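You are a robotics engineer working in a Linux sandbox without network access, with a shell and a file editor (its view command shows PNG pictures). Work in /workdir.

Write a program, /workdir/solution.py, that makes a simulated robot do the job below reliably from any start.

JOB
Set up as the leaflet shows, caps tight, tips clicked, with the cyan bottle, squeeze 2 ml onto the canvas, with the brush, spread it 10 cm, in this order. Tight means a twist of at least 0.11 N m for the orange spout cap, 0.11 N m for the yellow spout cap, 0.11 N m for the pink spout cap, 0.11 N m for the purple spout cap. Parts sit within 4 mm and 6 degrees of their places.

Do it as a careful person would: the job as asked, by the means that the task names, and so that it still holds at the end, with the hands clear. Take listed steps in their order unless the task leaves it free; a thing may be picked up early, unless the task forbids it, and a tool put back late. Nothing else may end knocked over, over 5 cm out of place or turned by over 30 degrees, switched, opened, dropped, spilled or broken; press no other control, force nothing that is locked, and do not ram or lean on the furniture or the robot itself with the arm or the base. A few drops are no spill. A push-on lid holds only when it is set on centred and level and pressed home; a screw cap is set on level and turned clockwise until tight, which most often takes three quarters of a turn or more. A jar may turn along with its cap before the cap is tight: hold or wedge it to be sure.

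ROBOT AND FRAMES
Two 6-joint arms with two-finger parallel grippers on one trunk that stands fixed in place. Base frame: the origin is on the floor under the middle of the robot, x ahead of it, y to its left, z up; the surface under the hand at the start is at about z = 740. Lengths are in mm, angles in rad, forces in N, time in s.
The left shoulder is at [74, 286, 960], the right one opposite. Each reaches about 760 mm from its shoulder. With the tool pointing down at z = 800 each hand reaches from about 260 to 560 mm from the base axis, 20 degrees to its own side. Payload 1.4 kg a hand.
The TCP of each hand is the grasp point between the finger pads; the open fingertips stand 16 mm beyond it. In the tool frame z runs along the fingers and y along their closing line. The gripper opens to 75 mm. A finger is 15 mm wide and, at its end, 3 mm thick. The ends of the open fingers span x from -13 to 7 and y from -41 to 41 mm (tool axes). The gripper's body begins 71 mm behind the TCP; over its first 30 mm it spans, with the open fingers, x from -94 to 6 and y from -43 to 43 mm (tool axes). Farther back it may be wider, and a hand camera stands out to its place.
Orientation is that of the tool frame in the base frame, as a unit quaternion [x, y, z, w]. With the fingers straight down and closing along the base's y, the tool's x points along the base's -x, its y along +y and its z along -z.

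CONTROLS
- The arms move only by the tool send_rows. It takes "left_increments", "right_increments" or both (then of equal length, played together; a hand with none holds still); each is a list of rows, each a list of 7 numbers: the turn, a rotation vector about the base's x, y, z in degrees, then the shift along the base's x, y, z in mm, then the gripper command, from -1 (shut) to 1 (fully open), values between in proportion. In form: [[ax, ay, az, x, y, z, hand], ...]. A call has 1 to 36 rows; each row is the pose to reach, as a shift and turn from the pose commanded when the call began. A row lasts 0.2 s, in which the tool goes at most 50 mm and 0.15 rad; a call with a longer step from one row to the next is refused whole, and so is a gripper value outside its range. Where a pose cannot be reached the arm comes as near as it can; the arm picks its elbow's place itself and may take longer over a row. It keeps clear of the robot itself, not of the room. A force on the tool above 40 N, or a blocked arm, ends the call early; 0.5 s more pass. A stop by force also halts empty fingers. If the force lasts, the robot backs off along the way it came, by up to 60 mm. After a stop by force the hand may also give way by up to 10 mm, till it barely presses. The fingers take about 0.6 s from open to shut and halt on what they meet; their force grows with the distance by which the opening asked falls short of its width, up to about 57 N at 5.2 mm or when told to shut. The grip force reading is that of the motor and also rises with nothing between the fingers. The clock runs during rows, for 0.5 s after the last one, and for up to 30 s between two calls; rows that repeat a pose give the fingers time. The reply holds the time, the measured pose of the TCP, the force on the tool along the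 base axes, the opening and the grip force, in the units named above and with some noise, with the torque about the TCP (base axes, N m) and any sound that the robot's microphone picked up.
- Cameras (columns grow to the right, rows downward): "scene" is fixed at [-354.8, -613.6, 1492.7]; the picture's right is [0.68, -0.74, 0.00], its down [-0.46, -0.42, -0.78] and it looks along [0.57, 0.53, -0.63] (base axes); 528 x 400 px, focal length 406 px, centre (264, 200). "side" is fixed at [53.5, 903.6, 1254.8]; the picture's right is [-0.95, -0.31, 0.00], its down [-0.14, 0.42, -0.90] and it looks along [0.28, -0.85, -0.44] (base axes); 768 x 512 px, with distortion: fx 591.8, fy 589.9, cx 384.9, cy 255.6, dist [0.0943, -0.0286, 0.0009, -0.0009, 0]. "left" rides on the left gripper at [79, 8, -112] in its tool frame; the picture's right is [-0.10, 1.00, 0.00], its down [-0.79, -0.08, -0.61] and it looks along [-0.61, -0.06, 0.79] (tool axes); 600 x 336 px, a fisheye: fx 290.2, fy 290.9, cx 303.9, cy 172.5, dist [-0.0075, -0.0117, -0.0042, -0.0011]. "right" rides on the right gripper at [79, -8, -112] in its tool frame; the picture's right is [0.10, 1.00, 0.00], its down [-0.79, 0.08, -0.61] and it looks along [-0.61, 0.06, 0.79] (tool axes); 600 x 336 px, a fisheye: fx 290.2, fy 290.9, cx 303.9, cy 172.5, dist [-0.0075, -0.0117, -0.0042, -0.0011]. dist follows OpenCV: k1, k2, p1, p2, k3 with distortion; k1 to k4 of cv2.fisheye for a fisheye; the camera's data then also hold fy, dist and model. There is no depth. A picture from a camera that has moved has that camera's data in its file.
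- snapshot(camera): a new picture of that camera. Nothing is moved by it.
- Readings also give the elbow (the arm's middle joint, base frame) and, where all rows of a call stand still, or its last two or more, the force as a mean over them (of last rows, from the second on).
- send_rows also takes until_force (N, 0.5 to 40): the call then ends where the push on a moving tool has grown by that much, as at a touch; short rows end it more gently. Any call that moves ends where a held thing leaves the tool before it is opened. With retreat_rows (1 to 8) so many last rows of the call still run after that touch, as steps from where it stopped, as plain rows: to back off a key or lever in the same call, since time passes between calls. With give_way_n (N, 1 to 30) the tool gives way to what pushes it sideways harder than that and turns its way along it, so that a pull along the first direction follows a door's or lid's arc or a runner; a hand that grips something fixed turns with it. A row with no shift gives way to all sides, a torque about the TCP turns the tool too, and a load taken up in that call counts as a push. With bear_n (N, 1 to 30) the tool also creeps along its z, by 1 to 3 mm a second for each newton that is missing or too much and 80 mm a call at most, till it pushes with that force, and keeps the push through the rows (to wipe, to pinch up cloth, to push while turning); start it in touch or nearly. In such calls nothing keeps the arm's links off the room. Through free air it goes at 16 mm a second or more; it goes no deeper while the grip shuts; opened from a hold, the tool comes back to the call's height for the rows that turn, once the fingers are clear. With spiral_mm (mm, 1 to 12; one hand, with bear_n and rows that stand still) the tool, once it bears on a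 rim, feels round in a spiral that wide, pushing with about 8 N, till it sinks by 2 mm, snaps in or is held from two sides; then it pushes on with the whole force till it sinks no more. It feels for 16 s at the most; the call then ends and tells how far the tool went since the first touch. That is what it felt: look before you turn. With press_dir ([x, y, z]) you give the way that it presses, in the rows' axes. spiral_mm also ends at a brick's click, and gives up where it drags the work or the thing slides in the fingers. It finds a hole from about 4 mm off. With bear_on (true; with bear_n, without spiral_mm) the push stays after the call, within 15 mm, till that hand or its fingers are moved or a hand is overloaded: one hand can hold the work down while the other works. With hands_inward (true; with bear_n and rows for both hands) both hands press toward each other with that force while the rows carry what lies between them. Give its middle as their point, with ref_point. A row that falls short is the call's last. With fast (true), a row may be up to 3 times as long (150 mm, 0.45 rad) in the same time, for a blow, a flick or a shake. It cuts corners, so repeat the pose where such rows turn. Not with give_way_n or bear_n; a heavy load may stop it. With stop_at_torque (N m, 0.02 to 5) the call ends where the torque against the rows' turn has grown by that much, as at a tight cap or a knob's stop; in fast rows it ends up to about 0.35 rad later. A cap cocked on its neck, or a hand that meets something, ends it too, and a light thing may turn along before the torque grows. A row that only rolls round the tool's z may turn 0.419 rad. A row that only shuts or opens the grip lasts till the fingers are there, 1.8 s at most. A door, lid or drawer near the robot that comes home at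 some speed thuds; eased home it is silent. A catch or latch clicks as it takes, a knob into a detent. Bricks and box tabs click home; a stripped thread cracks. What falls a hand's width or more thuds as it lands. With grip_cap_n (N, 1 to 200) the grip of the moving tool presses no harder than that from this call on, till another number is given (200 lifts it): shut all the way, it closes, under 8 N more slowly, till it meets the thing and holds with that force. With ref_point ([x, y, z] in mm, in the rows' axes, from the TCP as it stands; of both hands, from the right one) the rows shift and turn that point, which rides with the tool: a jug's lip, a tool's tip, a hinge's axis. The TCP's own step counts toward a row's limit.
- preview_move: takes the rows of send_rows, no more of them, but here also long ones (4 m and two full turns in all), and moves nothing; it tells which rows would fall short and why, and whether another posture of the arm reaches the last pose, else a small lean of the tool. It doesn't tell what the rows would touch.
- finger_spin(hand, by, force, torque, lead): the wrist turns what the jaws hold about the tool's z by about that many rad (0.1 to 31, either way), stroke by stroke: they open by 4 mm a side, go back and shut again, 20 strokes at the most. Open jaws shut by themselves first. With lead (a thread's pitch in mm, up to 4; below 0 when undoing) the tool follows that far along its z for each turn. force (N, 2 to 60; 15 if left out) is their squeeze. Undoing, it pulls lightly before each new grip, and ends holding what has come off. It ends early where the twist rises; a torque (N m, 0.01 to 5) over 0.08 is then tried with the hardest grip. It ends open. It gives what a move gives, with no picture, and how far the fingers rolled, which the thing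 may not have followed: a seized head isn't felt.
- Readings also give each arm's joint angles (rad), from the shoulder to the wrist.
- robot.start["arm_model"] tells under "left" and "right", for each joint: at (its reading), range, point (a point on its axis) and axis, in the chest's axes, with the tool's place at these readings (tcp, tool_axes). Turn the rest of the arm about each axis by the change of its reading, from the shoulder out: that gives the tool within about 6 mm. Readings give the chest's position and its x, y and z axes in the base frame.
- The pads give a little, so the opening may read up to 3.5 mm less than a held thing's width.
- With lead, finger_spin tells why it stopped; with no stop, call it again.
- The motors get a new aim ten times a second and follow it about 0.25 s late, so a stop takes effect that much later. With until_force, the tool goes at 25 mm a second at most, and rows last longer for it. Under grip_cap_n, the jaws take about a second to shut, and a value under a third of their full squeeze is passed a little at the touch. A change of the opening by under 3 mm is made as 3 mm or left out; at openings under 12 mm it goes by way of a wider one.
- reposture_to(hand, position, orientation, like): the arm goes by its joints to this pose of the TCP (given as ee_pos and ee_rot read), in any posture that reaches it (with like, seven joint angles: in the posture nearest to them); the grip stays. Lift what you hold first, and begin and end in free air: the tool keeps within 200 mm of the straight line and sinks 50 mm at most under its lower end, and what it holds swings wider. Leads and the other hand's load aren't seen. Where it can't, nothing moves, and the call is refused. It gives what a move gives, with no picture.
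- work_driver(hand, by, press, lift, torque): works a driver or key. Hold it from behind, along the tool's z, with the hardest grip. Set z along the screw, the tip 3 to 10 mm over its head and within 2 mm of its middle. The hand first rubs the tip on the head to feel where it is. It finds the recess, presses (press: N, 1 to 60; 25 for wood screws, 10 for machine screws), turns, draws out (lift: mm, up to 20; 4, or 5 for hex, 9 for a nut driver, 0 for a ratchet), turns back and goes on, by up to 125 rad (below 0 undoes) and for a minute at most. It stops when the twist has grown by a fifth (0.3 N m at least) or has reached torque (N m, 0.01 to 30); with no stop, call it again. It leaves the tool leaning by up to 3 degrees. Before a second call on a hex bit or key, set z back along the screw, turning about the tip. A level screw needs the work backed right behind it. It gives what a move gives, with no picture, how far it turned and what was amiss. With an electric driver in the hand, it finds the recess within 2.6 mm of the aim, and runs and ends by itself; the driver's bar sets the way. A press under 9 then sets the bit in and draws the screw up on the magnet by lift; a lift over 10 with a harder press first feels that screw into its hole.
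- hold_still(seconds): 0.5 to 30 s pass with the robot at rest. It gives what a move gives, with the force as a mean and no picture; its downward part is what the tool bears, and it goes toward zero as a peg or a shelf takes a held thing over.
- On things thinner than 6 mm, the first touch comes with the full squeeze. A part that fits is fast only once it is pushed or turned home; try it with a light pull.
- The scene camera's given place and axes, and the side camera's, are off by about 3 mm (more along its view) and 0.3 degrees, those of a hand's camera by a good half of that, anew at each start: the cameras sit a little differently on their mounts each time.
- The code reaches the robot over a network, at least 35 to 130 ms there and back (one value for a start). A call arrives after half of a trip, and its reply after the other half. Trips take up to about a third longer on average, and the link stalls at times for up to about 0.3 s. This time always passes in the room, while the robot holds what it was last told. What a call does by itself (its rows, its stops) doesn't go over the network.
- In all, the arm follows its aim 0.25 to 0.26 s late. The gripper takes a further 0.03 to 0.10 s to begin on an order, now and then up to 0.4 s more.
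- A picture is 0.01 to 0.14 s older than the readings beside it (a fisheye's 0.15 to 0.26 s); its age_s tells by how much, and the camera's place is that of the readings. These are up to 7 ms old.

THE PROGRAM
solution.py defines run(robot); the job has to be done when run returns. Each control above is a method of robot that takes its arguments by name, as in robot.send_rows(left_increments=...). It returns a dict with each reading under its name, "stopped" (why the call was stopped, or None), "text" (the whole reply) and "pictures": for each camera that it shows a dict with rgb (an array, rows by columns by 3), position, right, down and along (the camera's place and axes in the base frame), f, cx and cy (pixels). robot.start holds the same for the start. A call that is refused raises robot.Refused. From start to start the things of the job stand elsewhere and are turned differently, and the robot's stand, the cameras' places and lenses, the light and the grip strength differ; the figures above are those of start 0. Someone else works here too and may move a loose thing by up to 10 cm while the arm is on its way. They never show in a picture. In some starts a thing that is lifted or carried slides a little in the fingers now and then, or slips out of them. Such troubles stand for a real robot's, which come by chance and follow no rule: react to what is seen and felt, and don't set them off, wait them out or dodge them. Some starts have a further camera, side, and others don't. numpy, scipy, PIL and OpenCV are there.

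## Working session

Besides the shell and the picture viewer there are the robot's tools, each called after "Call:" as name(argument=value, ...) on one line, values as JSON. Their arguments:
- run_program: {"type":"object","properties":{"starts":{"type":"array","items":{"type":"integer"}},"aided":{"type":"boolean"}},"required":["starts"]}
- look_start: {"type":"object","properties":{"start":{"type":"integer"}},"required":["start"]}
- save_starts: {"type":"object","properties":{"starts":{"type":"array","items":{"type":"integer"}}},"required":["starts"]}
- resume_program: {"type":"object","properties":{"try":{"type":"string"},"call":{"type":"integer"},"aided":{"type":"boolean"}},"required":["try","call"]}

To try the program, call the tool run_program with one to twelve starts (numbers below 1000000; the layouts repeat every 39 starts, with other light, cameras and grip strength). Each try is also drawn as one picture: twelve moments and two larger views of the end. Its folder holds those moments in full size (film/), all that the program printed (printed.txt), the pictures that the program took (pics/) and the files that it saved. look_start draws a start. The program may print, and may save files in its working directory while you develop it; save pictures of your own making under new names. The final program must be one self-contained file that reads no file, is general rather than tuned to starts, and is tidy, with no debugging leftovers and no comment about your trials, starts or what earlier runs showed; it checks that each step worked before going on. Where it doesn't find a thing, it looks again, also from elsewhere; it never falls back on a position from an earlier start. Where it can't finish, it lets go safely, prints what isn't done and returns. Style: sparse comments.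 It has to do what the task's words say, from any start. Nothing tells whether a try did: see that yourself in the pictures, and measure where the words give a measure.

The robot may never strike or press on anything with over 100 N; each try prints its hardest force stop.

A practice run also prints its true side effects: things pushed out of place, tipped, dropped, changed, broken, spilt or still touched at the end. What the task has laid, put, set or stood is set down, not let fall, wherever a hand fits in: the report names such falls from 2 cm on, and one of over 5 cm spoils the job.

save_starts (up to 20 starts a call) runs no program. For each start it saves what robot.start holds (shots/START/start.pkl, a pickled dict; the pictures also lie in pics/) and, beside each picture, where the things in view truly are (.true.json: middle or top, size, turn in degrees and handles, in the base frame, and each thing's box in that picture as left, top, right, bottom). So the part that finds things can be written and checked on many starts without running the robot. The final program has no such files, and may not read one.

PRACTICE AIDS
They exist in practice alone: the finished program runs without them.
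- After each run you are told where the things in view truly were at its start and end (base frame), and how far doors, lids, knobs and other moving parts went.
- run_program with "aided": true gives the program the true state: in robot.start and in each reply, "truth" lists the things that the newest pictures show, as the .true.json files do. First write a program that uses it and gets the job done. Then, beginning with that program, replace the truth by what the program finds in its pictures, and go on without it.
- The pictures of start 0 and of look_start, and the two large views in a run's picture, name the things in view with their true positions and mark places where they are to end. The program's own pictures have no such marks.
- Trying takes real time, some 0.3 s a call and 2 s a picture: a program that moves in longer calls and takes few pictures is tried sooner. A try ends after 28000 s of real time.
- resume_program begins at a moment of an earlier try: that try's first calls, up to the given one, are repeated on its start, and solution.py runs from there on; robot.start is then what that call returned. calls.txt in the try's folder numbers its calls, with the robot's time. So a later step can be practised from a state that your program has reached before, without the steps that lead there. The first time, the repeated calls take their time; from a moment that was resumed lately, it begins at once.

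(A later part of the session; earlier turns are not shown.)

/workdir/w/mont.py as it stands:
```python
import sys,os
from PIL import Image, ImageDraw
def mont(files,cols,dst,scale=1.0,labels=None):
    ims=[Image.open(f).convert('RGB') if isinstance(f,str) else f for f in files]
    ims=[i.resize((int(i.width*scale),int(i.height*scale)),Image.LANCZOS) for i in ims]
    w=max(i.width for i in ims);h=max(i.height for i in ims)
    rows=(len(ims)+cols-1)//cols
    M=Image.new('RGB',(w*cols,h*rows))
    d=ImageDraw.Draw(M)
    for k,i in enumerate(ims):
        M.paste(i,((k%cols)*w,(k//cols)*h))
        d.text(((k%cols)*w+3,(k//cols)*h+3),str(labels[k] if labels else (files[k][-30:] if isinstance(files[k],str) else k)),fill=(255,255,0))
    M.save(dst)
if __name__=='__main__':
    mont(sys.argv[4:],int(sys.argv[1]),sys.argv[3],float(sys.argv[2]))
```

```bash
cd /workdir/w; sed -n 1,140p src/f_hands.py
```

```text
# ---------------------------------------------------------------- picking up and setting down

TILTS = np.array([-16, -8, 0, 8, 16, 24, 31, 37, 42, 46, 50, 55, 60, 66, 72]) * DEG
RISE = 32.0
CANT = 5 * DEG


def holds_of(thing):
    """Tool poses in a thing's frame, one for each tilt that suits it."""
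    steep = TILTS[TILTS > 40 * DEG]
    tilts = {"squeeze bottle": steep[1:], "brush": TILTS[:-3]}.get(thing.kind, TILTS) if thing.upright else np.r_[-steep, steep]
    height = thing.grip.height + 5.5 * (np.abs(np.sin(tilts)) + np.cos(tilts))
    holds = hand_pose(np.outer(height, (0, 0, 1)), 0.0, tilts) @ shift(0, 0, -11)
    return shift(-8) @ np.vstack([holds, turn("z", np.pi) @ holds]) if thing.kind == "brush" else holds


def spins_of(thing):
    return turn("z", np.arange(thing.fold) * 2 * np.pi / thing.fold)


def clear_of(thing, tool, share=1.0):
    """Where the open hand comes from and goes back to: above the thing, or behind it if it is taken from the side."""
    if thing.kind in ("squeeze bottle", "canvas"):
        return tool @ shift(0, 0, -48 * share)
    return shift(0, 0, RISE * share) @ tool


def canted(angle):
    """Tips a riser onto its front left foot, or with a negative angle onto the right one."""
    angle = np.asarray(angle, float)[..., None]
    corner = np.where(angle < 0, (22.3, -22.3, 0), (22.3, 22.3, 0))
    return swung(np.eye(4), corner, np.cross((0, 0, 1), corner) * np.abs(angle) / norm(corner)[..., None])


class Site:
    """Where a thing is to go: a pose on a carrier, entered from above by some depth. If keyed, its heading counts."""

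    def __init__(self, carrier, local, depth=0.0, keyed=False):
        self.carrier, self.local, self.depth, self.keyed = carrier, local, depth, keyed

    @property
    def pose(self):
        return self.local if self.carrier is None else self.carrier.pose @ self.local


class Hands(World):
    """Takes things from place to place."""

    # Planning

    def rate_way(self, arm, tools, gap, without, load=False):
        """The cost of going through tool poses; their first axis runs along the way."""
        q = arm.motors(tools)
        room = joint_room(q).min(0)
        good, cost = room > 0.0, np.full(room.shape, np.inf)
        if good.any():
            clearance = self.clearance(arm, q[:, good].reshape(-1, 6), gap, without, load, False)
            cost[good] = (crowding(clearance.reshape(len(q), -1).min(0) - 1) + (0.12 / (room[good] + 0.02)) ** 2
                          + 0.25 * (q[0, good, 4:] ** 2).sum(-1))
        return cost

    def rate(self, arm, thing, site, holds):
        """The cost of working on a thing at a site, for each hold and each spin of the thing."""
        poses = site.pose @ spins_of(thing)
        tools = poses @ holds[:, None]
        way = [tools, clear_of(thing, tools, 0.7), shift(0, 0, RISE + site.depth) @ tools]
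        if thing.kind == "riser" and site.depth:
            way.append(shift(0, 0, 12) @ poses @ canted(CANT) @ holds[:, None])
        return self.rate_way(arm, np.array(way), thing.grip.width + 14, (thing,)) + (np.pi - lean(tools)) ** 2

    def spots(self, thing, count):
        """Free places on the table that both arms can reach."""
        places = apply(self.tray.pose, grid(np.arange(-150, 130, 30), np.arange(-390, 391, 30), [TABLE]))
        free = np.min([other.distance(places + (0, 0, height)) for other in self.solids(thing) + self.room for height in (8, 50)], 0)
        reach = np.max([norm(places[:, :2] - foot[:2, 3]) for foot in FEET.values()], 0)
        cost = crowding((free - 28) / 3) + (reach / 480) ** 6
        chosen = []
        while len(chosen) < count and np.isfinite(cost.min()):
            chosen.append(places[cost.argmin()])
            cost[norm(places - chosen[-1]) < 55] = np.inf
        return chosen

    def leg(self, thing, start, end):
        """The best way for one arm to take a thing from site to site: (cost, arm, hold)."""
        holds, best = holds_of(thing), (np.inf, None, None)
        for arm in self.arms:
            there = self.rate(arm, thing, end, holds)
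            if there.min() < best[0]:
                cost = self.rate(arm, thing, start, holds) + np.minimum(there, there.min(1)[:, None] + 15 * end.keyed)
                tilt, spin = np.unravel_index(cost.argmin(), cost.shape)
                if cost.min() < best[0]:
                    best = cost.min(), arm, spins_of(thing)[spin] @ holds[tilt]
        return best

    def plan(self, thing, site, toll=6.0):
        """The next move of a thing toward its site, straight or, for a toll, by way of a stop: (cost, arm, hold, site)."""
        start = Site(None, thing.pose)
        best = *self.leg(thing, start, site), site
        for place in self.spots(thing, 5) if best[0] > toll + 4 else ():
            for angle in (0, 30, 60) if thing.fold == 4 else (0, 120, 240) if site.keyed else (0,):
                stop = Site(None, shift(*place) @ turn("z", angle * DEG), keyed=site.keyed)
                cost, arm, hold = self.leg(thing, start, stop)
                if cost + toll < best[0]:
                    cost += toll + self.leg(thing, stop, site)[0]
                    best = (cost, arm, hold, stop) if cost < best[0] else best
        DEV.note("plan", thing.name, best[0], best[1] and best[1].side, "direct" if best[3] is site else best[3].pose[:2, 3], best[1] and 180 - lean(best[2]) / DEG)  # dev
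        return best

    # Measuring

    def in_hand(self, arm, slide, swing):
        """The doubt of a held thing, which can slide and swing between the pads."""
        axes = np.kron(np.eye(2), arm.pose[:3, :3]) @ lever(arm.held.local[:3, 3] - (0, 0, 11))
        return axes @ spread((slide, 0.7, slide), (0.3, swing, 0.3)) @ axes.T

    def stack(self, thing):
        """The doubts of a thing in the rack and of those under it, the lowest first."""
        if thing is None or thing is self.tray:
            return {}
        own = spread((1.2, 1.2, 0.3), (0.1, 0.1, 0.01)) if thing.carrier is self.tray else spread(0.2, (0.2, 0.2, 0.01))
        return {**self.stack(thing.carrier), thing: own}

    def views_of(self, arm, watched):
        return self.look_both(arm) if watched else [self.look(arm)]

    def slid(self, arm, views):
        """The held thing's pose if the views plainly show that it has slid down between the pads, else None."""
        thing, others, across = arm.held, self.standing(), arm.pose[:3, 1]
        down, drops = across * across[2] - (0, 0, 1), np.arange(-2, 16.0)
        poses = shift(*np.outer(down / norm(down), drops)) @ thing.pose
        own = copy.copy(views[-1])
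        own.pose = arm.pose @ self.calibration.mount(arm.side)
        total, count = np.sum([[contrast(view, outline(view, thing, pose, others), pose, 2.5) for pose in poses]
                               for view in views[:-1] + [own]], 0).T
        scores = total / (count + 3)
        DEV.note("  slid?", thing.name, drops[scores.argmax()], scores.max(), scores.max() - scores[drops <= 2].max(), "SLID" * int(scores.max() > max(0.4, scores[drops <= 2].max() + 0.08)))  # dev
        return poses[scores.argmax()] if scores.max() > max(0.4, scores[drops <= 2].max() + 0.08) else None
```

```bash
cd /workdir/w; cat src/g_job.py
```

```text
# ---------------------------------------------------------------- the job

CAP_START, CAP_SEAT, PITCH = 103.3, 97.3, 3.0
CANVAS_LEVEL = MAT + 60.5


def canvas_holds():
    """Level tool poses in the canvas's frame that pinch its edge."""
    edges = [(side * 60, y, 90 + side * 90) for y in np.arange(-112, 113, 16) for side in (1, -1)]
    edges += [(x, side * 122, -90 * side) for x in np.arange(-48, 49, 8) for side in (1, -1)]
    x, y, azimuth, roll = np.array([(x, y, azimuth + swing, roll) for x, y, azimuth in edges
                                    for swing in range(-55, 56, 5) for roll in (90, -90)]).T
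    return hand_pose(np.c_[x, y, np.full(len(x), 8.6)], azimuth * DEG, np.pi / 2) @ turn("z", roll * DEG)


def dipped(tool, angle, pivot=None):
    """Points a level tool downward by an angle, about the middle of its pads or another pivot."""
    pivot = apply(tool, (0, 0, 8))[..., 0, :] if pivot is None else pivot
    return swung(tool, pivot, np.cross((0, 0, 1), tool[..., :3, 2]) * np.asarray(angle)[..., None])


class Job(Hands):
    canvas_dip = 0.0

    def place_riser(self, k):
        site = Site(self.tray, shift(*FRAMES[k], MAT), 5.0)
        waiting = self.risers[k:]
        waiting.sort(key=lambda riser: -1 if riser.site else np.inf if riser.lost else self.leg(riser, Site(None, riser.pose), site)[0])
        self.risers[k:] = waiting
        self.move(waiting[0], site)

    def least_dip(self, arm, pose, holds):
        """For each hold on the canvas, how far the hand must point downward to reach it, and at what further cost."""
        dips, costs = np.full((2, len(holds)), np.inf)
        for dip in np.array([0, 3, 5, 7, 10, 13, 16, 20, 24, 28]) * DEG:
            left = np.isinf(dips)
            tools = dipped(pose @ holds[left], dip)
            cost = self.rate_way(arm, np.array([tools, clear_of(self.canvas, tools), shift(0, 0, 35) @ tools]), 36, (self.canvas,))
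            dips[left], costs[left] = np.where(cost < 9, dip, np.inf), cost
        return dips, costs

    def place_canvas(self, tolerance=2.6):
        canvas, arm, allowance = self.canvas, self.arms[0], np.zeros(2)
        canvas.site = Site(self.tray, shift(0, 0, CANVAS_LEVEL))
        if canvas.carrier is not self.tray:
            self.locate(canvas, 0.0)
        if abs(canvas.pose[2, 3] - CANVAS_LEVEL) < 3:
            self.check_canvas()
        for attempt in range(5):
            if canvas.carrier is self.tray and self.canvas_miss() < min(tolerance + 0.2 * attempt, 3.6):
                return
            self.take_canvas(arm)
            self.lay_canvas(arm, allowance)
            allowance = np.clip(allowance - 0.7 * canvas.local[:2, 3], -8, 8)
        if self.canvas_miss() > 3.6:
            raise Failed("the canvas does not lie in its place")

    def canvas_miss(self):
        return max(norm(self.canvas.local[:2, 3]), abs(heading(self.canvas.local)) / DEG)

    def take_canvas(self, arm):
        canvas, holds = self.canvas, canvas_holds()
        body = np.vstack([HAND_BALLS, np.r_[MOUNTS[arm.side][:3, 3], 18]])
        holds = holds[(canvas.distance(apply(holds, body[:, :3]), np.eye(4)) - body[:, 3]).min(1) > 10]
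        end_dips, end_costs = self.least_dip(arm, self.tray.pose @ shift(0, 0, CANVAS_LEVEL), holds)
        holds, end_dips, end_costs = (rows[np.isfinite(end_dips)] for rows in (holds, end_dips, end_costs))
        dips, costs = self.least_dip(arm, canvas.pose, holds)
        costs += end_costs + (dips / (6 * DEG)) ** 2 + end_dips / DEG
        if not np.isfinite(costs).any():
            raise Failed("the canvas cannot be reached")
        hold, dip, self.canvas_dip = (rows[costs.argmin()] for rows in (holds, dips, end_dips))
        DEV.note("canvas hold", hold[:2, 3], np.arctan2(hold[1, 2], hold[0, 2]) / DEG, hold[2, 1], dip / DEG, self.canvas_dip / DEG, costs.min())  # dev

        canvas.home = planned = canvas.pose
        tool = dipped(planned @ hold, dip)
        self.travel(arm, arm.motors(clear_of(canvas, tool)), 44)
        DEV.draw(self, self.look(arm), "canvas pick", [canvas])  # dev
        arm.settle(clear_of(canvas, tool, 0.6))
        arm.wiggle(arm.motors(tool @ shift(0, 0, np.linspace(-24, 0, 8))), np.linspace(1.3, 0.6, 8))
        DEV.note("at grasp", difference(tool, arm.pose) * D6)  # dev
        arm.grip(0, canvas.grip.squeeze)
        DEV.note("gripped", difference(tool, arm.pose) * D6)  # dev
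        if abs(arm.gap - canvas.grip.width + 1) > 4:
            arm.grip(44)
            arm.glide(clear_of(canvas, arm.target), 8.0)
            raise Failed("the fingers missed the canvas")
        arm.take(canvas, hold)
        sunk = planned[2, 3] - apply(arm.target @ canvas.local, canvas.points)[:, 2].min()
        arm.glide(shift(0, 0, sunk + 25) @ arm.target, force=(0, 0, canvas.grip.weight))

    def slid(self, arm, views):
        """Unlike the small things, the canvas can also swing far between the pads."""
        if arm.held is not self.canvas:
            return super().slid(arm, views)
        canvas, others = self.canvas, self.standing()
        near = fit_thing(canvas, canvas.pose, self.in_hand(arm, 3.0, 3.0), views, others)[0]
        far = track(canvas, self.in_hand(arm, 5.0, 7.0), views, others)[0]
        return far if likeness(canvas, far, views, others)[0] > likeness(canvas, near, views, others)[0] + 0.12 else None

    def lay_canvas(self, arm, allowance):
        """Sets the far edge of the canvas on the risers and lets the near one down."""
        canvas, dip = self.canvas, self.canvas_dip

        def level():
            """A canvas that is let down from a slant slides a little away from the hand."""
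            tool = self.tray.pose @ shift(*allowance, CANVAS_LEVEL) @ inverse(canvas.local)
            return shift(*tool[:2, 2] * -9 * dip) @ tool

        corners = apply(self.tray.pose, grid((-58, 58), (-121, 121), [CANVAS_LEVEL]))
        pivot = corners[(corners @ level()[:3, 2]).argmax()]

        def slanted(height):
            return shift(0, 0, height) @ dipped(level(), dip, pivot)

        self.travel(arm, arm.motors(slanted(30)))
        self.watch(arm, apply(canvas.pose, canvas.middle)[0], (), False)
        self.measure(arm, self.tray, True, 3.0, 3.0)
        for _ in range(3):
            arm.settle(slanted(8))
            self.measure(arm, self.tray, True, 1.5, 1.0)
            DEV.note("canvas miss", difference(arm.pose, slanted(8)) * D6)  # dev
            if norm(difference(arm.pose, slanted(8))[:2]) < 1.5:
                break
        arm.wiggle(arm.motors(slanted(np.linspace(7, -2, 7))), np.linspace(1.2, 0.6, 7))
        DEV.note("touched", difference(arm.pose, slanted(0)) * D6)  # dev
        DEV.draw(self, self.look(self.other(arm)), "touched", [canvas])  # dev
        share = np.linspace(0, 1, 11)[1:]
        tools = dipped(dipped(level(), dip * (1 - share), pivot), dip * share)
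        arm.forget(self.tray.pose @ shift(0, 0, CANVAS_LEVEL), self.tray)
        canvas.level = CANVAS_LEVEL
        arm.play(arm.motors(tools), np.interp(share, (0, 0.3, 0.6, 1), (13, 21, 27, 36)), np.zeros(3), rest=1)
        DEV.draw(self, self.look(self.other(arm)), "lowered", [canvas])  # dev
        arm.glide(clear_of(canvas, arm.target), 8.0)
        self.check_canvas(self.look(self.other(arm)))

    def check_canvas(self, view=None):
        """Measures where the canvas lies on the risers; gives the view."""
        canvas = self.canvas
        if view is None or not self.refit(canvas, view, 15.0, wide=True):
            marks = apply(canvas.pose, grid((-45, -15, 15, 45), np.arange(-110, 111, 44), [17.6]))
            view = self.look_at(marks.mean(0), (canvas,), CANVAS_LEVEL + 160, marks=marks)
            if view is None or not self.refit(canvas, view, 15.0, wide=True):
                canvas.put(canvas.pose)
                canvas.lost = True
                raise Failed("the canvas is not on the risers")
        canvas.put(canvas.pose, self.tray)
        self.gauge({canvas: spread((3, 3, 0.5), (0.3, 0.3, 2))}, [view])
        canvas.local = shift(*canvas.local[:2, 3], CANVAS_LEVEL) @ turn("z", heading(canvas.local))
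        DEV.note("PLACED canvas", difference(canvas.local, shift(0, 0, CANVAS_LEVEL)) * D6, DEV.true(canvas), self.tray.pose[:2, 3])  # dev
        return view

    def put_away(self, arm):
        if arm.held is self.canvas:
            self.lay_canvas(arm, np.zeros(2))
        else:
            super().put_away(arm)

    def place_bottle(self, k):
        self.move(self.bottles[k], Site(self.tray, shift(*HOLES[k], MAT), RACK_TOP - MAT))

    def sweep(self, cap):
        """The best arm and hold for turning a cap, and the angles between which the hand can swing about it."""
        holds, best = holds_of(cap), (-np.inf,)
        seat = Site(cap.carrier, shift(0, 0, CAP_SEAT), -12)
        for arm in self.arms:
            # A hand that presses sinks at the back, so its camera needs room above the canvas.
            cameras = (seat.pose @ spins_of(cap) @ holds[:, None] @ MOUNTS[arm.side])[..., :3, 3]
            usable = (self.rate(arm, cap, seat, holds) < 9) & (self.canvas.distance(cameras) > 32)
            for hold, tilt, free in zip(holds, TILTS, usable):
                for first in np.flatnonzero(free & ~np.roll(free, 1)):
                    span = 10 * (np.roll(free, -first).argmin() - 1)
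                    merit = np.log(min(span, 170) + 1) - 1.5 * tilt ** 2
                    if merit > best[0]:
                        best = merit, arm, hold, 10 * first * DEG, (10 * first + span) * DEG
        if len(best) < 2 or best[3] == best[4]:
            raise Failed(f"the {cap.name} cannot be turned")
        DEV.note("sweep", best[1].side, 180 - lean(best[2]) / DEG, best[3] / DEG, best[4] / DEG)  # dev
        return best[1:]

    def cap_height(self, arm, cap):
        self.gauge({**self.stack(cap.carrier), cap: spread((0.3, 0.3, 2.5), (0.5, 0.5, 0.01))}, [self.look(arm)])
        cap.local = shift(0, 0, cap.local[2, 3])
        DEV.note("cap height", cap.local[2, 3])  # dev
        return cap.local[2, 3]

    def stroke(self, arm, tool, start, end, press, hard):
        """Grips the cap, turns it while pressing the bottle down so that it stays, lets go and swings back."""
        count = int(np.ceil(abs(end - start) / 0.12))
        if hard:
            angles, loads = np.linspace(start, end, 9), np.interp(np.arange(9), (0, 2, 6), (0, 0.5, 1))
        else:
            angles, loads = np.r_[start, start, np.linspace(start, end, count + 1)], np.r_[0, 0.6, np.ones(count + 1)]
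        back = end + (start - end) * ramp(abs(end - start), 0.13)
        easing = np.array([0.7, 0.35, 0] if hard else [0.4, 0])
        openings = np.r_[np.zeros(len(angles) + len(easing) + 1), np.full(len(back) + 1, 45)]
        angles, loads = np.r_[angles, np.full(len(easing) + 2, end), back], press * np.r_[loads, easing, np.zeros(len(back) + 2)]
        for _ in range(3):
            if arm.play(arm.motors(tool(angles, -loads / 6)), openings, np.outer(loads, (0, 0, -1)), grip_cap_n=200):
                return
            arm.grip(45)
            arm.glide(tool(end, 12))
            arm.glide(tool(start, 12), 24.0)
            arm.settle(tool(start, 1))

    def screw(self, k):
        cap = self.caps[k]
        if cap.carrier is not self.bottles[k] or cap.lost:
            self.set_cap(k)
        arm, hold, low, high = self.sweep(cap)
        base = cap.carrier.pose

        def tool(angle, height=0.0):
            return shift(*cap.pose[:3, 3]) @ shift(0, 0, height) @ turn("z", heading(base) + angle) @ hold

        self.park(self.other(arm))
        self.travel(arm, arm.motors(tool(high, 24)), 45)
        self.look(arm)
        arm.settle(tool(high, 1))
        way = max(self.cap_height(arm, cap), CAP_START) - CAP_SEAT + 0.4
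        for _ in range(3):
            angle = way / PITCH * 2 * np.pi
            count = int(np.ceil(angle / (high - low)))
            for _ in range(count):
                self.stroke(arm, tool, high, high - angle / count, 8, False)
                cap.local = shift(0, 0, max(cap.local[2, 3] - way / count, CAP_SEAT))
            self.calibration.loosen_tray(1.0, 0.2)
            way = self.cap_height(arm, cap) - CAP_SEAT + 0.7
            if way < 1.3:
                break
        cap.local = shift(0, 0, CAP_SEAT)
        DEV.truth(self, cap)  # dev
        middle, half = (low + high) / 2, min((high - low) / 2, 22 * DEG)
        arm.play(arm.motors(tool(np.linspace(high, middle + half, 2 + int((high - middle - half) / 0.12)))))
        give = norm(difference(*links(arm.goal + np.array([arm.windup(arm.goal, np.array([0, 0, -1.0])), np.zeros(6)]))[-1])[:3])
        DEV.note("give", give)  # dev
        for _ in range(3):
            self.stroke(arm, tool, middle + half, middle - half, min(22, 195 / give), True)
            DEV.truth(self, cap)  # dev
        above = self.cap_height(arm, cap) - CAP_SEAT
        arm.glide(tool(middle + half, RISE))
        if above > 1.3:
            raise Failed(f"the {cap.name} does not go down its thread")
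        cap.local = shift(0, 0, CAP_SEAT)

    def set_cap(self, k):
        self.move(self.caps[k], Site(self.bottles[k], shift(0, 0, CAP_START), 110 - CAP_START))

    def fit_tip(self, k):
        self.move(self.tips[k], Site(self.caps[k], shift(0, 0, 29.5), 10.5))

    def place_cup(self):
        self.move(self.cup, Site(self.tray, shift(*HOLES[4], MAT), RACK_TOP - MAT))
```

```bash
cd /workdir/w; cat src/h_paint.py; cat lg.sh
```

```text
# ---------------------------------------------------------------- painting

NOZZLE, DRAWN_BACK, BRISTLES = shift(0, 0, -158), shift(0, 0, -50), shift(-120, 0, -4)
CANVAS_TOP = CANVAS_LEVEL + 17.6
DOSE, STROKE, OVERRUN = 2.0, 100.0, 18.0
CELL, JOG, THROW = 0.5, 4.0, 13.0


def paint_patch(view, surface, halves, place, hiders):
    """The cells of a level surface that the patch of cyan paint nearest to a place on it covers."""
    xs, ys = (np.arange(-half, half, CELL) for half in halves)
    cells = grid(xs, ys, [1.0]).reshape(len(xs), len(ys), 3)
    pixels = view.project(apply(surface, cells))
    shown = view.sample(view.clear * (1 - view.silhouette([hull for thing in hiders for hull in thing.hulls()], 3)), pixels, False) > 0
    labels, count = ndimage.label(ndimage.binary_opening((view.sample(view.layer("teal"), pixels) > 0.5) & shown, iterations=3))
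    if count == 0:
        return np.zeros((0, 3))
    nearness = np.exp(-(norm(cells[..., :2] - place[:2]) / 25) ** 2)
    patch = labels == 1 + ndimage.sum(nearness, labels, np.arange(count) + 1).argmax()
    around = ndimage.binary_dilation(patch, iterations=8) & shown
    red = view.sample(view.layer("colour")[..., 0].copy(), pixels)
    edge = (np.median(red[patch]) + np.median(red[ndimage.binary_dilation(around, iterations=4) & ~around])) / 2
    patch = ndimage.binary_fill_holes(around & (red < edge) | ndimage.binary_erosion(patch, iterations=3))
    DEV.patch(view, pixels, patch)  # dev
    return cells[patch]


def volume_of(cells):
    """A low guess at the ml in a round blob, by the widest circle in it; a wider blob also stands thicker."""
    if len(cells) < 20:
        return 0.0
    index = np.round((cells[:, :2] - cells[:, :2].min(0)) / CELL).astype(int) + 1
    mask = np.zeros(index.max(0) + 2, bool)
    mask[tuple(index.T)] = True
    radius = ndimage.distance_transform_edt(mask).max() * CELL
    DEV.note("blob diameter", 2 * radius, 2 * np.sqrt(len(cells) / np.pi) * CELL)  # dev
    return 1.37e-3 * (np.pi * radius ** 2) ** 1.15


class Painter(Job):
    spot, way, volume, reach, depth = None, None, 0.0, 0.0, 3.0

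    def aims(self, arm, place, hold):
        """Poses of the cyan bottle with its nozzle over a place, and what each costs with a hold."""
        azimuth, dip, spin = grid(np.arange(0, 360, 15), (20, 30, 40), np.arange(0, 360, 15)).T * DEG
        poses = shift(*place) @ turn("z", azimuth) @ shift(-THROW, 0, 32) @ turn("y", np.pi / 2 + dip) @ turn("z", spin) @ NOZZLE
        way = np.array([poses @ hold, poses @ DRAWN_BACK @ hold])
        return poses, self.rate_way(arm, way, 45, (self.cyan,), True) + 12 * (dip - 35 * DEG) ** 2 + 8 * way[0, :, 2, 1] ** 2

    def plan_squeeze(self, place):
        """The best way to take the cyan bottle and point it at a place: (cost, arm, hold)."""
        arm, holds = self.nearest(self.cyan.pose[:3, 3]), holds_of(self.cyan)
        costs = self.rate(arm, self.cyan, Site(None, self.cyan.pose), holds)
        costs += [[self.aims(arm, place, hold)[1].min()] for hold in holds]
        tilt, spin = np.unravel_index(costs.argmin(), costs.shape)
        return costs.min(), arm, spins_of(self.cyan)[spin] @ holds[tilt]

    def plan_stroke(self, start, end):
        """The best way to drag the bristles from start to end: (cost, arm, hold, the brush's slant)."""
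        azimuth, pitch = grid(np.arange(0, 360, 12), (22, 30)).T * DEG
        slants = turn("z", azimuth) @ turn("y", pitch) @ BRISTLES
        trailing = np.c_[np.cos(azimuth), np.sin(azimuth)] @ (start - end)[:2] / norm(start - end)
        way = shift(*np.array([start, (start + end) / 2, end, start + (0, 0, 30), end + (0, 0, 30)]).T)[:, None] @ slants
        holds, best = holds_of(self.brush), (np.inf,)
        for arm in self.arms:
            for hold, cost in zip(holds, self.rate(arm, self.brush, Site(None, self.brush.pose), holds)[:, 0]):
                if cost < best[0]:
                    there = self.rate_way(arm, way @ hold, 18, (self.brush,)) + 2 * (np.pi - lean(slants @ hold)) ** 2
                    there += np.where(trailing > -0.1, 8 * (1 - trailing) ** 2, np.inf)
                    if cost + there.min() < best[0]:
                        best = cost + there.min(), arm, hold, slants[there.argmin()]
        return best

    def plan_painting(self):
        """Where on the canvas the paint is to go, and which way it is to be spread."""
        options = []
        for side in 1, -1:
            ends = np.array([(-15, side * 55, 17.6), (-15, side * (55 - STROKE - OVERRUN), 17.6)])
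            start, end = apply(self.canvas.pose, ends)
            a, b = self.plan_squeeze(start), self.plan_stroke(start, end)
            DEV.note("painting", side, a[0], b[0], *([b[1].side, 180 - lean(b[2]) / DEG, heading(b[3]) / DEG, lean(b[3]) / DEG, 180 - lean(b[3] @ b[2]) / DEG] if len(b) > 1 else []))  # dev
            options.append((a[0] + b[0], ends[0], np.array([0.0, -side, 0.0])))
        return min(options, key=lambda option: option[0])[1:]

    def paint_cells(self, view, hiders):
        return paint_patch(view, self.canvas.pose @ shift(0, 0, 17.6), (60, 123), self.spot, hiders)

    def pulse(self, arm, tool, squeeze):
        """Squeezes briefly; the hand keeps moving, since rows that only change the grip last longer."""
        arm.glide(shift(0, 0, JOG) @ tool)
        DEV.t0 = DEV.t  # dev
        arm.play(arm.motors(shift(0, 0, [JOG / 2, 0]) @ tool), grip_cap_n=squeeze)
        DEV.note("pulse lasted", DEV.t - DEV.t0)  # dev
        arm.play(arm.motors(shift(0, 0, [JOG / 2, JOG, JOG, JOG]) @ tool), grip_cap_n=LIGHT)

    def squeeze_paint(self):
        cyan = self.cyan
        if self.spot is not None:
            self.volume = volume_of(self.view_paint())
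        if self.volume >= DOSE:
            return
        self.locate(cyan)
        if cyan.home is not None:
            self.tidy(cyan)
        if self.spot is None:
            self.locate(self.brush, np.inf)
            self.spot, self.way = self.plan_painting()
        place = apply(self.canvas.pose, self.spot)[0]
        cost, arm, hold = self.plan_squeeze(place)
        if np.isinf(cost):
            raise Failed("the cyan bottle cannot be brought over the canvas")
        self.pick(arm, cyan, hold)
        self.measure(arm, None, False)
        DEV.dose_test(self, arm)  # dev
        poses, costs = self.aims(arm, place, inverse(cyan.local))
        pose = poses[costs.argmin()]
        DEV.note("aim", costs.min(), lean(pose) / DEG - 90, "az", np.arctan2(pose[1, 2], pose[0, 2]) / DEG, "closing", (pose @ inverse(cyan.local))[2, 1])  # dev
        if np.isinf(costs.min()):
            raise Failed("the cyan bottle lies badly in the hand")
        arm.grip(0, LIGHT)
        self.travel(arm, arm.motors(pose @ inverse(cyan.local)))
        self.watch(arm, place, (self.canvas,), False, 22.0)
        self.measure(arm, None, False)
        squeeze = 12.0
        for _ in range(12):
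            self.pulse(arm, pose @ inverse(cyan.local), squeeze)
            arm.glide(pose @ DRAWN_BACK @ inverse(cyan.local))
            cells = self.paint_cells(self.look(self.other(arm)), [cyan, arm.fingers()])
            gain, self.volume = volume_of(cells) - self.volume, volume_of(cells)
            DEV.note("DOSE", squeeze, "volume", self.volume, cells.mean(0) if len(cells) else "")  # dev
            if self.volume >= DOSE:
                return self.put_away(arm)
            squeeze += 1.0 * (gain < 0.1)
            if squeeze > 16:
                break
        raise Failed("too little paint comes out")

    def view_paint(self):
        return self.paint_cells(self.check_canvas(), [arm.fingers() for arm in self.arms])

    def find_paint(self):
        cells = self.view_paint()
        DEV.note("BLOB from above", volume_of(cells) * 1.6 / 1.37, cells.mean(0) if len(cells) else "", self.spot)  # dev
        if len(cells) == 0:
            raise Failed("no paint is seen on the canvas")
        self.spot = np.r_[cells.mean(0)[:2], 17.6]

    def spread_paint(self):
        brush = self.brush
        self.locate(brush, 2.0)
        start, end = apply(self.canvas.pose, [self.spot - 15 * self.way, self.spot + (STROKE + OVERRUN) * self.way])
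        cost, *plan = self.plan_stroke(start, end)
        if np.isinf(cost):
            raise Failed("the brush cannot be brought over the canvas")
        arm, hold, slant = plan
        self.pick(arm, brush, hold)

        def tool(share, height):
            return shift(0, 0, height) @ shift(*(start + np.multiply.outer(share, end - start)).T) @ slant @ inverse(brush.local)

        self.travel(arm, arm.motors(tool(0, 30)))
        self.measure(arm, None, self.watch(arm, apply(self.canvas.pose, (0, 0, 18))[0], (self.canvas,), False))
        self.park(self.other(arm))
        for _ in range(2):
            self.travel(arm, arm.motors(tool(0, 30)))
            arm.settle(tool(0, 10))
            shares = np.r_[np.zeros(4), np.linspace(0, 1, 25)]
            arm.wiggle(arm.motors(tool(shares, np.interp(np.arange(29), (0, 3), (7, -self.depth)))), np.full(29, 1.0))
            DEV.note("stroked at depth", self.depth, difference(arm.pose, tool(1, -self.depth)) * D6)  # dev
            arm.glide(tool(1, 30))
            self.depth = min(self.depth + 2, 12)
        self.put_away(arm)
        self.reach = ((self.view_paint() - self.spot) @ self.way).max(initial=0.0)
        DEV.note("SMEAR", self.reach)  # dev
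        if self.reach < STROKE + 3:
            raise Failed("the paint is not spread far enough")
        if self.canvas_miss() > 3.6:
            self.place_canvas()

    def steps(self):
        """The job's steps in their order, each as (name, method, arguments...)."""
        parts = ("bottle", self.place_bottle), ("cap", self.screw), ("tip", self.fit_tip)
        return [*((f"riser {k + 1}", self.place_riser, k) for k in range(len(FRAMES))), ("canvas", self.place_canvas),
                *((f"{colour} {part}", step, k) for part, step in parts for k, colour in enumerate(COLOURS)),
                ("drip cup", self.place_cup), ("checking the canvas", self.place_canvas, 3.2),
                ("squeezing the paint", self.squeeze_paint), ("cyan bottle back", self.tidy, self.cyan),
                ("finding the paint", self.find_paint), ("spreading the paint", self.spread_paint), ("brush back", self.tidy, self.brush)]


def run(robot):
    job = Painter(robot)
    steps = job.steps()
    try:
        job.survey()
        while steps:
            job.insist(*steps[0][1:])
            steps.pop(0)
        print(f"Done: about {job.volume:.1f} ml of paint, spread by {job.reach / 10:.1f} cm.")
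    except Exception as trouble:
        print(f"Stopped: {trouble}. Not done: {', '.join(step[0] for step in steps)}.")
    job.withdraw()
#!/bin/bash
# lg.sh run from to [n] [extra exclusion]
awk -v a="$2" -v b="$3" '{c=substr($1,2)+0} c>=a && c<=b' /workdir/runs/$1/log.txt | grep -v "TEXT \['stops so far: [0-9]*'\]\|   gauge\|viewpoints\|\] tray \|\] view \|seek .* None\|SAVED${5:+\|$5}" | sed -E 's/ c[0-9]+\]/]/; s/ F \[.*T \[[^]]*\]//; s/np.float64//g; s/lag \[[^]]*\] //; s/([0-9]\.[0-9]{2})[0-9]+/\1/g; s/  +/ /g' | cut -c1-170 | head -${4:-60}
```

```bash
cd /workdir/w; ./lg.sh 036_start54 520 570 80 "refit\|pulse"; echo; ./lg.sh 036_start60 600 655 80 "refit\|pulse"
```

```text
[521 t1286] slid? drip cup -1.00 0.76 0.00 
[521 t1286] measured drip cup ((0.81), (74.0)) [515.5 -87.45 804.02] lean 0.51 
[522 t1290] sent r miss [0.7 0. 0.7] gap 48.00 gf 6.40 
[522 t1290] settle [ 0.76 0.04 0.74 -0.52 -1.7 2.66]
[524 t1290] slid? drip cup -1.00 0.77 0.00 
[524 t1290] measured drip cup ((0.81), (67.0)) [514.8 -85.93 783.34] lean 0.08 
[524 t1290] lined up [-0.28 0.69 0.05]
[525 t1293] sent r miss [-0.5 1. -0.6] gap 48.00 gf 6.40 
[525 t1293] entered 0 [ 0.5 -1.04 12.21]
[526 t1295] sent r miss [ 0.5 1.3 -2.2] gap 48.00 gf 6.30 
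[526 t1295] down [-0.35 -1.43 -0.54 0.05 -0.1 -0.11]
[527 t1296] sent r miss [1.8 0.7 0.1] gap 59.00 gf 0.00 
[528 t1298] sent r miss [ 2.5 -0.3 3.3] gap 59.00 gf 0.10 
[530 t1298] PLACED drip cup 0.72 96.00 [-1.04 -0.16 0.6 ] 0.17 
[530 t1298] STEP checking the canvas
[531 t1301] sent l miss [-0.7 3.2 1.7] gap 9.80 gf 0.00 
[532 t1301] PLACED canvas [-1.36 -1.45 0. 0. 0. 1.89] [385.42 49.4 ]
[532 t1301] STEP squeezing the paint
[532 t1301] painting 1 3.60 0.95 right 31.00 72.00 22.00 9.00
[532 t1301] painting -1 2.48 1.66 left 16.00 -108.00 22.00 6.00
[533 t1308] sent r miss [-0.2 -0.7 -1.6] gap 59.00 gf 0.10 
[535 t1314] sent r miss [ 0.1 -0.2 0.2] gap 59.00 gf 0.10 
[535 t1314] settle [ 0.11 -0.18 0.22 2.77 1.16 -2.17]
[536 t1316] sent r miss [-0.5 0.3 -0.7] gap 59.00 gf 0.00 
[536 t1316] at grasp [-0.53 0.31 -0.72] [ 317.62 -446.67 740.23]
[537 t1318] sent r miss [-1.1 0.3 -1.1] gap 42.70 gf 16.10 {'grip_cap_n': 16.0} 
[538 t1320] sent r miss [ 3.4 -1.1 3.3] gap 42.70 gf 16.40 
[539 t1320] slid? cyan bottle 3.00 0.94 0.00 
[539 t1320] measured cyan bottle ((1.0), (47.0)) [ 312.14 -444.74 768.86] lean 0.91 
[539 t1320] aim 1.49 30.00 az -45.00 closing 0.08
[540 t1321] sent r miss [ 2.7 -1.6 3. ] gap 42.70 gf 5.60 {'grip_cap_n': 2.0} 
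[541 t1327] sent r miss [-68.4 245.4 10.8] gap 42.70 gf 5.70 
[542 t1332] sent r miss [-1.1 0. -0.6] gap 42.70 gf 5.50 
[543 t1332] slid? cyan bottle -2.00 0.88 0.00 
[543 t1332] measured cyan bottle ((0.98), (61.0)) [264.17 100.51 944.02] lean 119.37 
[544 t1334] sent r miss [-0.5 0.1 0.5] gap 42.70 gf 6.10 
[545 t1335] sent r miss [ 0.3 0.2 -0.6] gap 42.70 gf 10.70 {'grip_cap_n': 12.0} 
[546 t1336] sent r miss [0.7 0.3 5.3] gap 42.70 gf 5.70 {'grip_cap_n': 2.0} 
[547 t1338] sent r miss [-0.4 1.6 6.6] gap 42.70 gf 6.40 
[548 t1338] DOSE 12.00 volume 0.00 
[549 t1340] sent r miss [ 1.2 -0.2 1.5] gap 42.70 gf 5.20 
[550 t1342] sent r miss [ 0.8 -0.9 -0.6] gap 42.70 gf 10.50 {'grip_cap_n': 13.0} 
[551 t1343] sent r miss [1. 0.1 3.1] gap 42.70 gf 5.40 {'grip_cap_n': 2.0} 
[552 t1345] sent r miss [-0.7 2.3 6.5] gap 42.70 gf 5.40 
[553 t1345] DOSE 13.00 volume 0.00 
[554 t1347] sent r miss [ 1.4 0.7 -0.5] gap 42.70 gf 6.10 
[555 t1348] sent r miss [ 1.9 -0. -1.6] gap 42.70 gf 15.40 {'grip_cap_n': 14.0} 
[556 t1350] sent r miss [1.6 0.2 3.4] gap 42.70 gf 6.00 {'grip_cap_n': 2.0} 
[557 t1352] sent r miss [-0.7 1.5 7. ] gap 42.70 gf 5.80 
[558 t1352] DOSE 14.00 volume 0.00 
[559 t1354] sent r miss [ 0.8 0.1 -0.3] gap 42.70 gf 5.70 
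[560 t1355] sent r miss [ 0.7 -0.1 -1.4] gap 42.70 gf 15.10 {'grip_cap_n': 15.0} 
[561 t1356] sent r miss [0.8 1.5 3.2] gap 42.70 gf 5.70 {'grip_cap_n': 2.0} 
[562 t1358] sent r miss [-0.3 2.1 5.1] gap 42.70 gf 5.60 
[563 t1358] DOSE 15.00 volume 0.00 
[564 t1360] sent r miss [ 1.3 1.1 -0.7] gap 42.70 gf 5.20 
[565 t1362] sent r miss [ 0.5 -0. -1.3] gap 42.70 gf 15.60 {'grip_cap_n': 16.0} 
[566 t1363] sent r miss [0.2 0.4 1.9] gap 42.70 gf 6.20 {'grip_cap_n': 2.0} 
[567 t1365] sent r miss [-1.5 1.1 5.1] gap 42.70 gf 5.40 
[568 t1365] DOSE 16.00 volume 0.00 
[568 t1365] TROUBLE Failed too little paint comes out
[569 t1368] sent l miss [ 0.4 -1.7 -1. ] gap 9.80 gf 0.10 
[570 t1371] sent r miss [ 1.8 0.4 -1.4] gap 42.70 gf 5.60 

[600 t1442] sent r miss [1.2 1.8 1.9] gap 48.40 gf 6.70 
[601 t1446] sent r miss [-0.9 1.6 -3.3] gap 48.40 gf 6.40 
[602 t1448] sent l miss [-0.9 0.6 -5.2] gap 9.60 gf 0.00 
[604 t1448] slid? drip cup 4.00 0.03 0.03 
[604 t1448] measured drip cup ((0.0), (0.0)) [561.2 -46.72 805.15] lean 0.65 
[605 t1452] sent r miss [0.1 0.7 1.4] gap 48.40 gf 6.10 
[605 t1452] settle [ 0.08 0.69 1.42 -0.88 -3.13 1.1 ]
[607 t1452] slid? drip cup 4.00 0.03 0.03 
[607 t1452] measured drip cup ((0.0), (0.0)) [558.72 -44.75 782. ] lean 0.02 
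[607 t1452] lined up [ 0.36 0.25 -1.3 ]
[608 t1456] sent r miss [ 0.4 -0.2 -0.5] gap 48.40 gf 6.60 
[608 t1456] entered 0 [-0.42 0.19 12.06]
[609 t1458] sent r miss [-0.7 -0.4 -2.8] gap 48.40 gf 6.50 
[609 t1458] down [ 0.82 0.28 0. 0.05 -0.18 -0.15]
[610 t1459] sent r miss [ 1.4 0.9 -0.5] gap 59.50 gf 0.00 
[611 t1460] sent r miss [1.2 0.9 6.4] gap 59.50 gf 0.10 
[613 t1460] PLACED drip cup 0.76 112.00 [ 0.23 -0.23 1.25] 0.22 
[613 t1460] STEP checking the canvas
[614 t1465] sent l miss [ 1.7 1.2 -2.2] gap 9.60 gf 0.10 
[615 t1465] PLACED canvas [0.6 1.71 0. 0. 0. 0.35] [429.7 92.6]
[615 t1465] STEP squeezing the paint
[615 t1465] painting 1 3.79 1.38 right 37.00 60.00 22.00 15.00
[615 t1465] painting -1 2.62 1.63 left 16.00 -108.00 22.00 6.00
[616 t1473] sent r miss [ 0.7 -0.1 1.1] gap 59.50 gf 0.00 
[618 t1478] sent r miss [-0.6 0.9 -0.1] gap 59.50 gf 0.20 
[618 t1478] settle [-0.56 0.92 -0.09 -1.1 2.42 0.66]
[619 t1480] sent r miss [ 0.7 -1. 0.6] gap 59.50 gf 0.00 
[619 t1480] at grasp [ 0.66 -0.96 0.59] [ 469.6 -270.73 740.18]
[620 t1482] sent r miss [ 0.2 -0.8 0.2] gap 44.30 gf 16.30 {'grip_cap_n': 16.0} 
[621 t1483] sent r miss [4.5 0.2 5.3] gap 44.30 gf 16.70 
[622 t1483] slid? cyan bottle 1.00 0.92 0.00 
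[622 t1483] measured cyan bottle ((1.0), (46.0)) [ 463.2 -270.71 767.56] lean 1.23 
[622 t1483] aim 1.58 30.00 az -45.00 closing 0.15
[623 t1485] sent r miss [ 4.4 -0.2 5.3] gap 44.60 gf 6.10 {'grip_cap_n': 2.0} 
[624 t1490] sent r miss [-90.6 204.6 -13.6] gap 44.60 gf 5.50 
[625 t1495] sent r miss [-0.9 1.7 1.7] gap 44.60 gf 5.70 
[626 t1495] slid? cyan bottle -2.00 0.82 0.00 
[626 t1495] measured cyan bottle ((1.0), (66.0)) [307.08 146.99 940.2 ] lean 119.18 
[627 t1496] sent r miss [-0.7 1.1 3.2] gap 44.60 gf 5.00 
[628 t1497] sent r miss [ 0.9 -1.4 0.4] gap 44.30 gf 10.40 {'grip_cap_n': 12.0} 
[629 t1499] sent r miss [ 1.1 -1.1 4.1] gap 44.60 gf 5.70 {'grip_cap_n': 2.0} 
[630 t1501] sent r miss [-0.1 1.4 6.3] gap 44.60 gf 5.90 
[631 t1501] DOSE 12.00 volume 0.00 
[632 t1503] sent r miss [ 0.9 -1.5 1.9] gap 44.60 gf 5.70 
[633 t1504] sent r miss [ 1.9 -0.7 4.6] gap 44.30 gf 9.70 {'grip_cap_n': 13.0} 
[634 t1505] sent r miss [ 0.6 -0.7 3.7] gap 44.60 gf 5.70 {'grip_cap_n': 2.0} 
[635 t1507] sent r miss [-1.2 0.9 6.1] gap 44.60 gf 5.90 
[636 t1507] DOSE 13.00 volume 0.00 
[637 t1509] sent r miss [ 2.3 -0.2 0.2] gap 44.60 gf 5.50 
[638 t1510] sent r miss [ 1.7 -1.1 -0.4] gap 44.30 gf 14.80 {'grip_cap_n': 14.0} 
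[639 t1511] sent r miss [ 1.3 -1.6 3.1] gap 44.60 gf 6.00 {'grip_cap_n': 2.0} 
[640 t1513] sent r miss [-0.8 0.5 7.4] gap 44.60 gf 5.70 
[641 t1513] DOSE 14.00 volume 0.00 
[642 t1515] sent r miss [ 2.4 -2.2 1.6] gap 44.60 gf 6.00 
[643 t1516] sent r miss [ 1.3 -1.2 -0.2] gap 44.30 gf 15.50 {'grip_cap_n': 15.0} 
[644 t1518] sent r miss [ 1.3 -1.4 2.4] gap 44.30 gf 6.50 {'grip_cap_n': 2.0} 
[645 t1520] sent r miss [0.2 0.5 6.8] gap 44.30 gf 5.60 
[646 t1520] DOSE 15.00 volume 0.00 
[647 t1522] sent r miss [ 1.9 -1.6 2.8] gap 44.30 gf 5.80 
[648 t1523] sent r miss [ 1.5 -1.7 1.8] gap 44.30 gf 15.50 {'grip_cap_n': 16.0} 
[649 t1524] sent r miss [ 1.8 -1.2 4.6] gap 44.30 gf 6.00 {'grip_cap_n': 2.0} 
[650 t1526] sent r miss [-0.7 1.7 7.1] gap 44.30 gf 6.20 
[651 t1526] DOSE 16.00 volume 0.00 
[651 t1526] TROUBLE Failed too little paint comes out
[652 t1529] sent l miss [-1. -1.1 0.9] gap 9.60 gf 0.00 
[653 t1532] sent r miss [ 1.7 -2.5 -1.2] gap 44.30 gf 5.90 
[654 t1535] sent l miss [-0.5 3.2 2. ] gap 9.60 gf 0.00 
[655 t1540] sent r miss [ 18. -162.3 -111.5] gap 44.30 gf 5.80 
```

```bash
cd /workdir/runs; ls 036_start54/v | tail -30 | tr '\n' ' '; echo; ls 036_start60/v | tail -30 | tr '\n' ' '; grep -n "viewpoints" 036_start54/log.txt | tail -8 | cut -c1-200;  grep -n "viewpoints" 036_start60/log.txt | tail -8 | cut -c1-200; ls 036_start54/pics | tail -20 | tr '\n' ' '
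```

```text
167.jpg 168.jpg 169.jpg 170.jpg 171.jpg 172.jpg 173.jpg 174.jpg 175.jpg 176.jpg 177.jpg 178.jpg 179.jpg 180.jpg 181.jpg 182.jpg 183.jpg 184.jpg 185.jpg 191.jpg 192.jpg 194.jpg 195.jpg 196.jpg 197.jpg 198.jpg 199.jpg p192.png p194.png p199.png 
195.jpg 196.jpg 197.jpg 198.jpg 199.jpg 200.jpg 201.jpg 202.jpg 203.jpg 204.jpg 205.jpg 206.jpg 207.jpg 208.jpg 209.jpg 210.jpg 211.jpg 212.jpg 213.jpg 219.jpg 220.jpg 222.jpg 223.jpg 224.jpg 225.jpg 226.jpg 227.jpg p220.png p222.png p227.png 1319:[530 t1298 c113]    viewpoints left False 400 400 [5.61 5.86 6.54] [ 0.26 -0.37 -0.89] 320.75
1349:[542 t1332 c115]    viewpoints left False 400 60 [10.22 10.23 10.25] [ 0.21 -0.5  -0.84] 341.12
1412:[578 t1394 c117]    viewpoints left False 400 400 [5.82 5.86 6.82] [ 0.26 -0.37 -0.89] 320.23
1423:[580 t1397 c118]    viewpoints right False 400 384 [5.59 5.62 5.66] [ 0.14 -0.27 -0.95] 234.53
1429:[582 t1403 c118]    viewpoints left False 400 400 [3.81 3.81 5.22] [ 0.26 -0.37 -0.89] 320.54
1451:[591 t1428 c119]    viewpoints right False 400 102 [6.6  6.67 6.8 ] [ 0.33  0.52 -0.79] 340.12
1485:[608 t1478 c121]    viewpoints left False 400 400 [5.86 6.17 6.83] [ 0.44 -0.12 -0.89] 294.14
1495:[610 t1482 c122]    viewpoints left False 400 399 [4.8  5.07 5.29] [ 0.18 -0.09 -0.98] 326.71
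1499:[613 t1460 c121]    viewpoints left False 400 400 [6.26 6.48 6.69] [ 0.28 -0.28 -0.92] 325.73
1529:[625 t1495 c124]    viewpoints left False 400 38 [10.13 11.12 11.55] [ 0.22 -0.42 -0.88] 340.31
1592:[661 t1553 c126]    viewpoints left False 400 400 [6.07 6.35 6.59] [ 0.28 -0.28 -0.92] 325.32
1603:[663 t1556 c127]    viewpoints right False 400 394 [5.86 5.98 6.  ] [ 0.31  0.24 -0.92] 234.66
1609:[665 t1563 c127]    viewpoints left False 400 400 [4.   4.   5.35] [ 0.28 -0.28 -0.92] 325.68
1631:[674 t1589 c129]    viewpoints right False 400 118 [7.16 7.17 7.18] [ 0.1   0.68 -0.73] 297.02
1665:[692 t1642 c131]    viewpoints left False 400 400 [6.63 6.66 6.73] [ 0.28 -0.28 -0.92] 325.43
1676:[694 t1647 c131]    viewpoints right False 400 399 [5.88 6.12 6.16] [ 0.27  0.21 -0.94] 325.33
629_right.json 629_right.png 636_left.json 636_left.png 638_right.json 638_right.png 639_left.json 639_left.png 642_left.json 642_left.png 649_right.json 649_right.png 650_left.json 650_left.png 661_left.json 661_left.png 667_left.json 667_left.png 669_left.json 669_left.png 
```

```bash
cd /workdir/w; ls ../runs/036_start54/pics | grep png | awk -F_ '$1>=540 && $1<=582' | tr '\n' ' '; echo; ls ../runs/036_start60/pics | grep png | awk -F_ '$1>=620 && $1<=665' | tr '\n' ' '; python mont.py 2 1 /tmp/m.png ../runs/036_start54/pics/{548,553,568}_left.png ../runs/036_start60/pics/{631,636,651}_left.png
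```

```text
540_left.png 542_right.png 550_left.png 551_right.png 554_left.png 555_right.png 557_left.png 558_right.png 564_left.png 565_right.png 567_right.png 574_left.png 575_right.png 577_left.png 578_right.png 
620_left.png 622_right.png 623_right.png 625_right.png 627_right.png 635_left.png 636_right.png 638_left.png 639_right.png 641_left.png 642_right.png 649_left.png 650_right.png 652_right.png 659_left.png 660_right.png 662_left.png 663_right.png Traceback (most recent call last):
  File "/workdir/w/mont.py", line 15, in <module>
    mont(sys.argv[4:],int(sys.argv[1]),sys.argv[3],float(sys.argv[2]))
    ~~~~^^^^^^^^^^^^^^^^^^^^^^^^^^^^^^^^^^^^^^^^^^^^^^^^^^^^^^^^^^^^^^
  File "/workdir/w/mont.py", line 4, in mont
    ims=[Image.open(f).convert('RGB') if isinstance(f,str) else f for f in files]
         ~~~~~~~~~~^^^
    fp = builtins.open(filename, "rb")
FileNotFoundError: [Errno 2] No such file or directory: '../runs/036_start54/pics/548_left.png'
```

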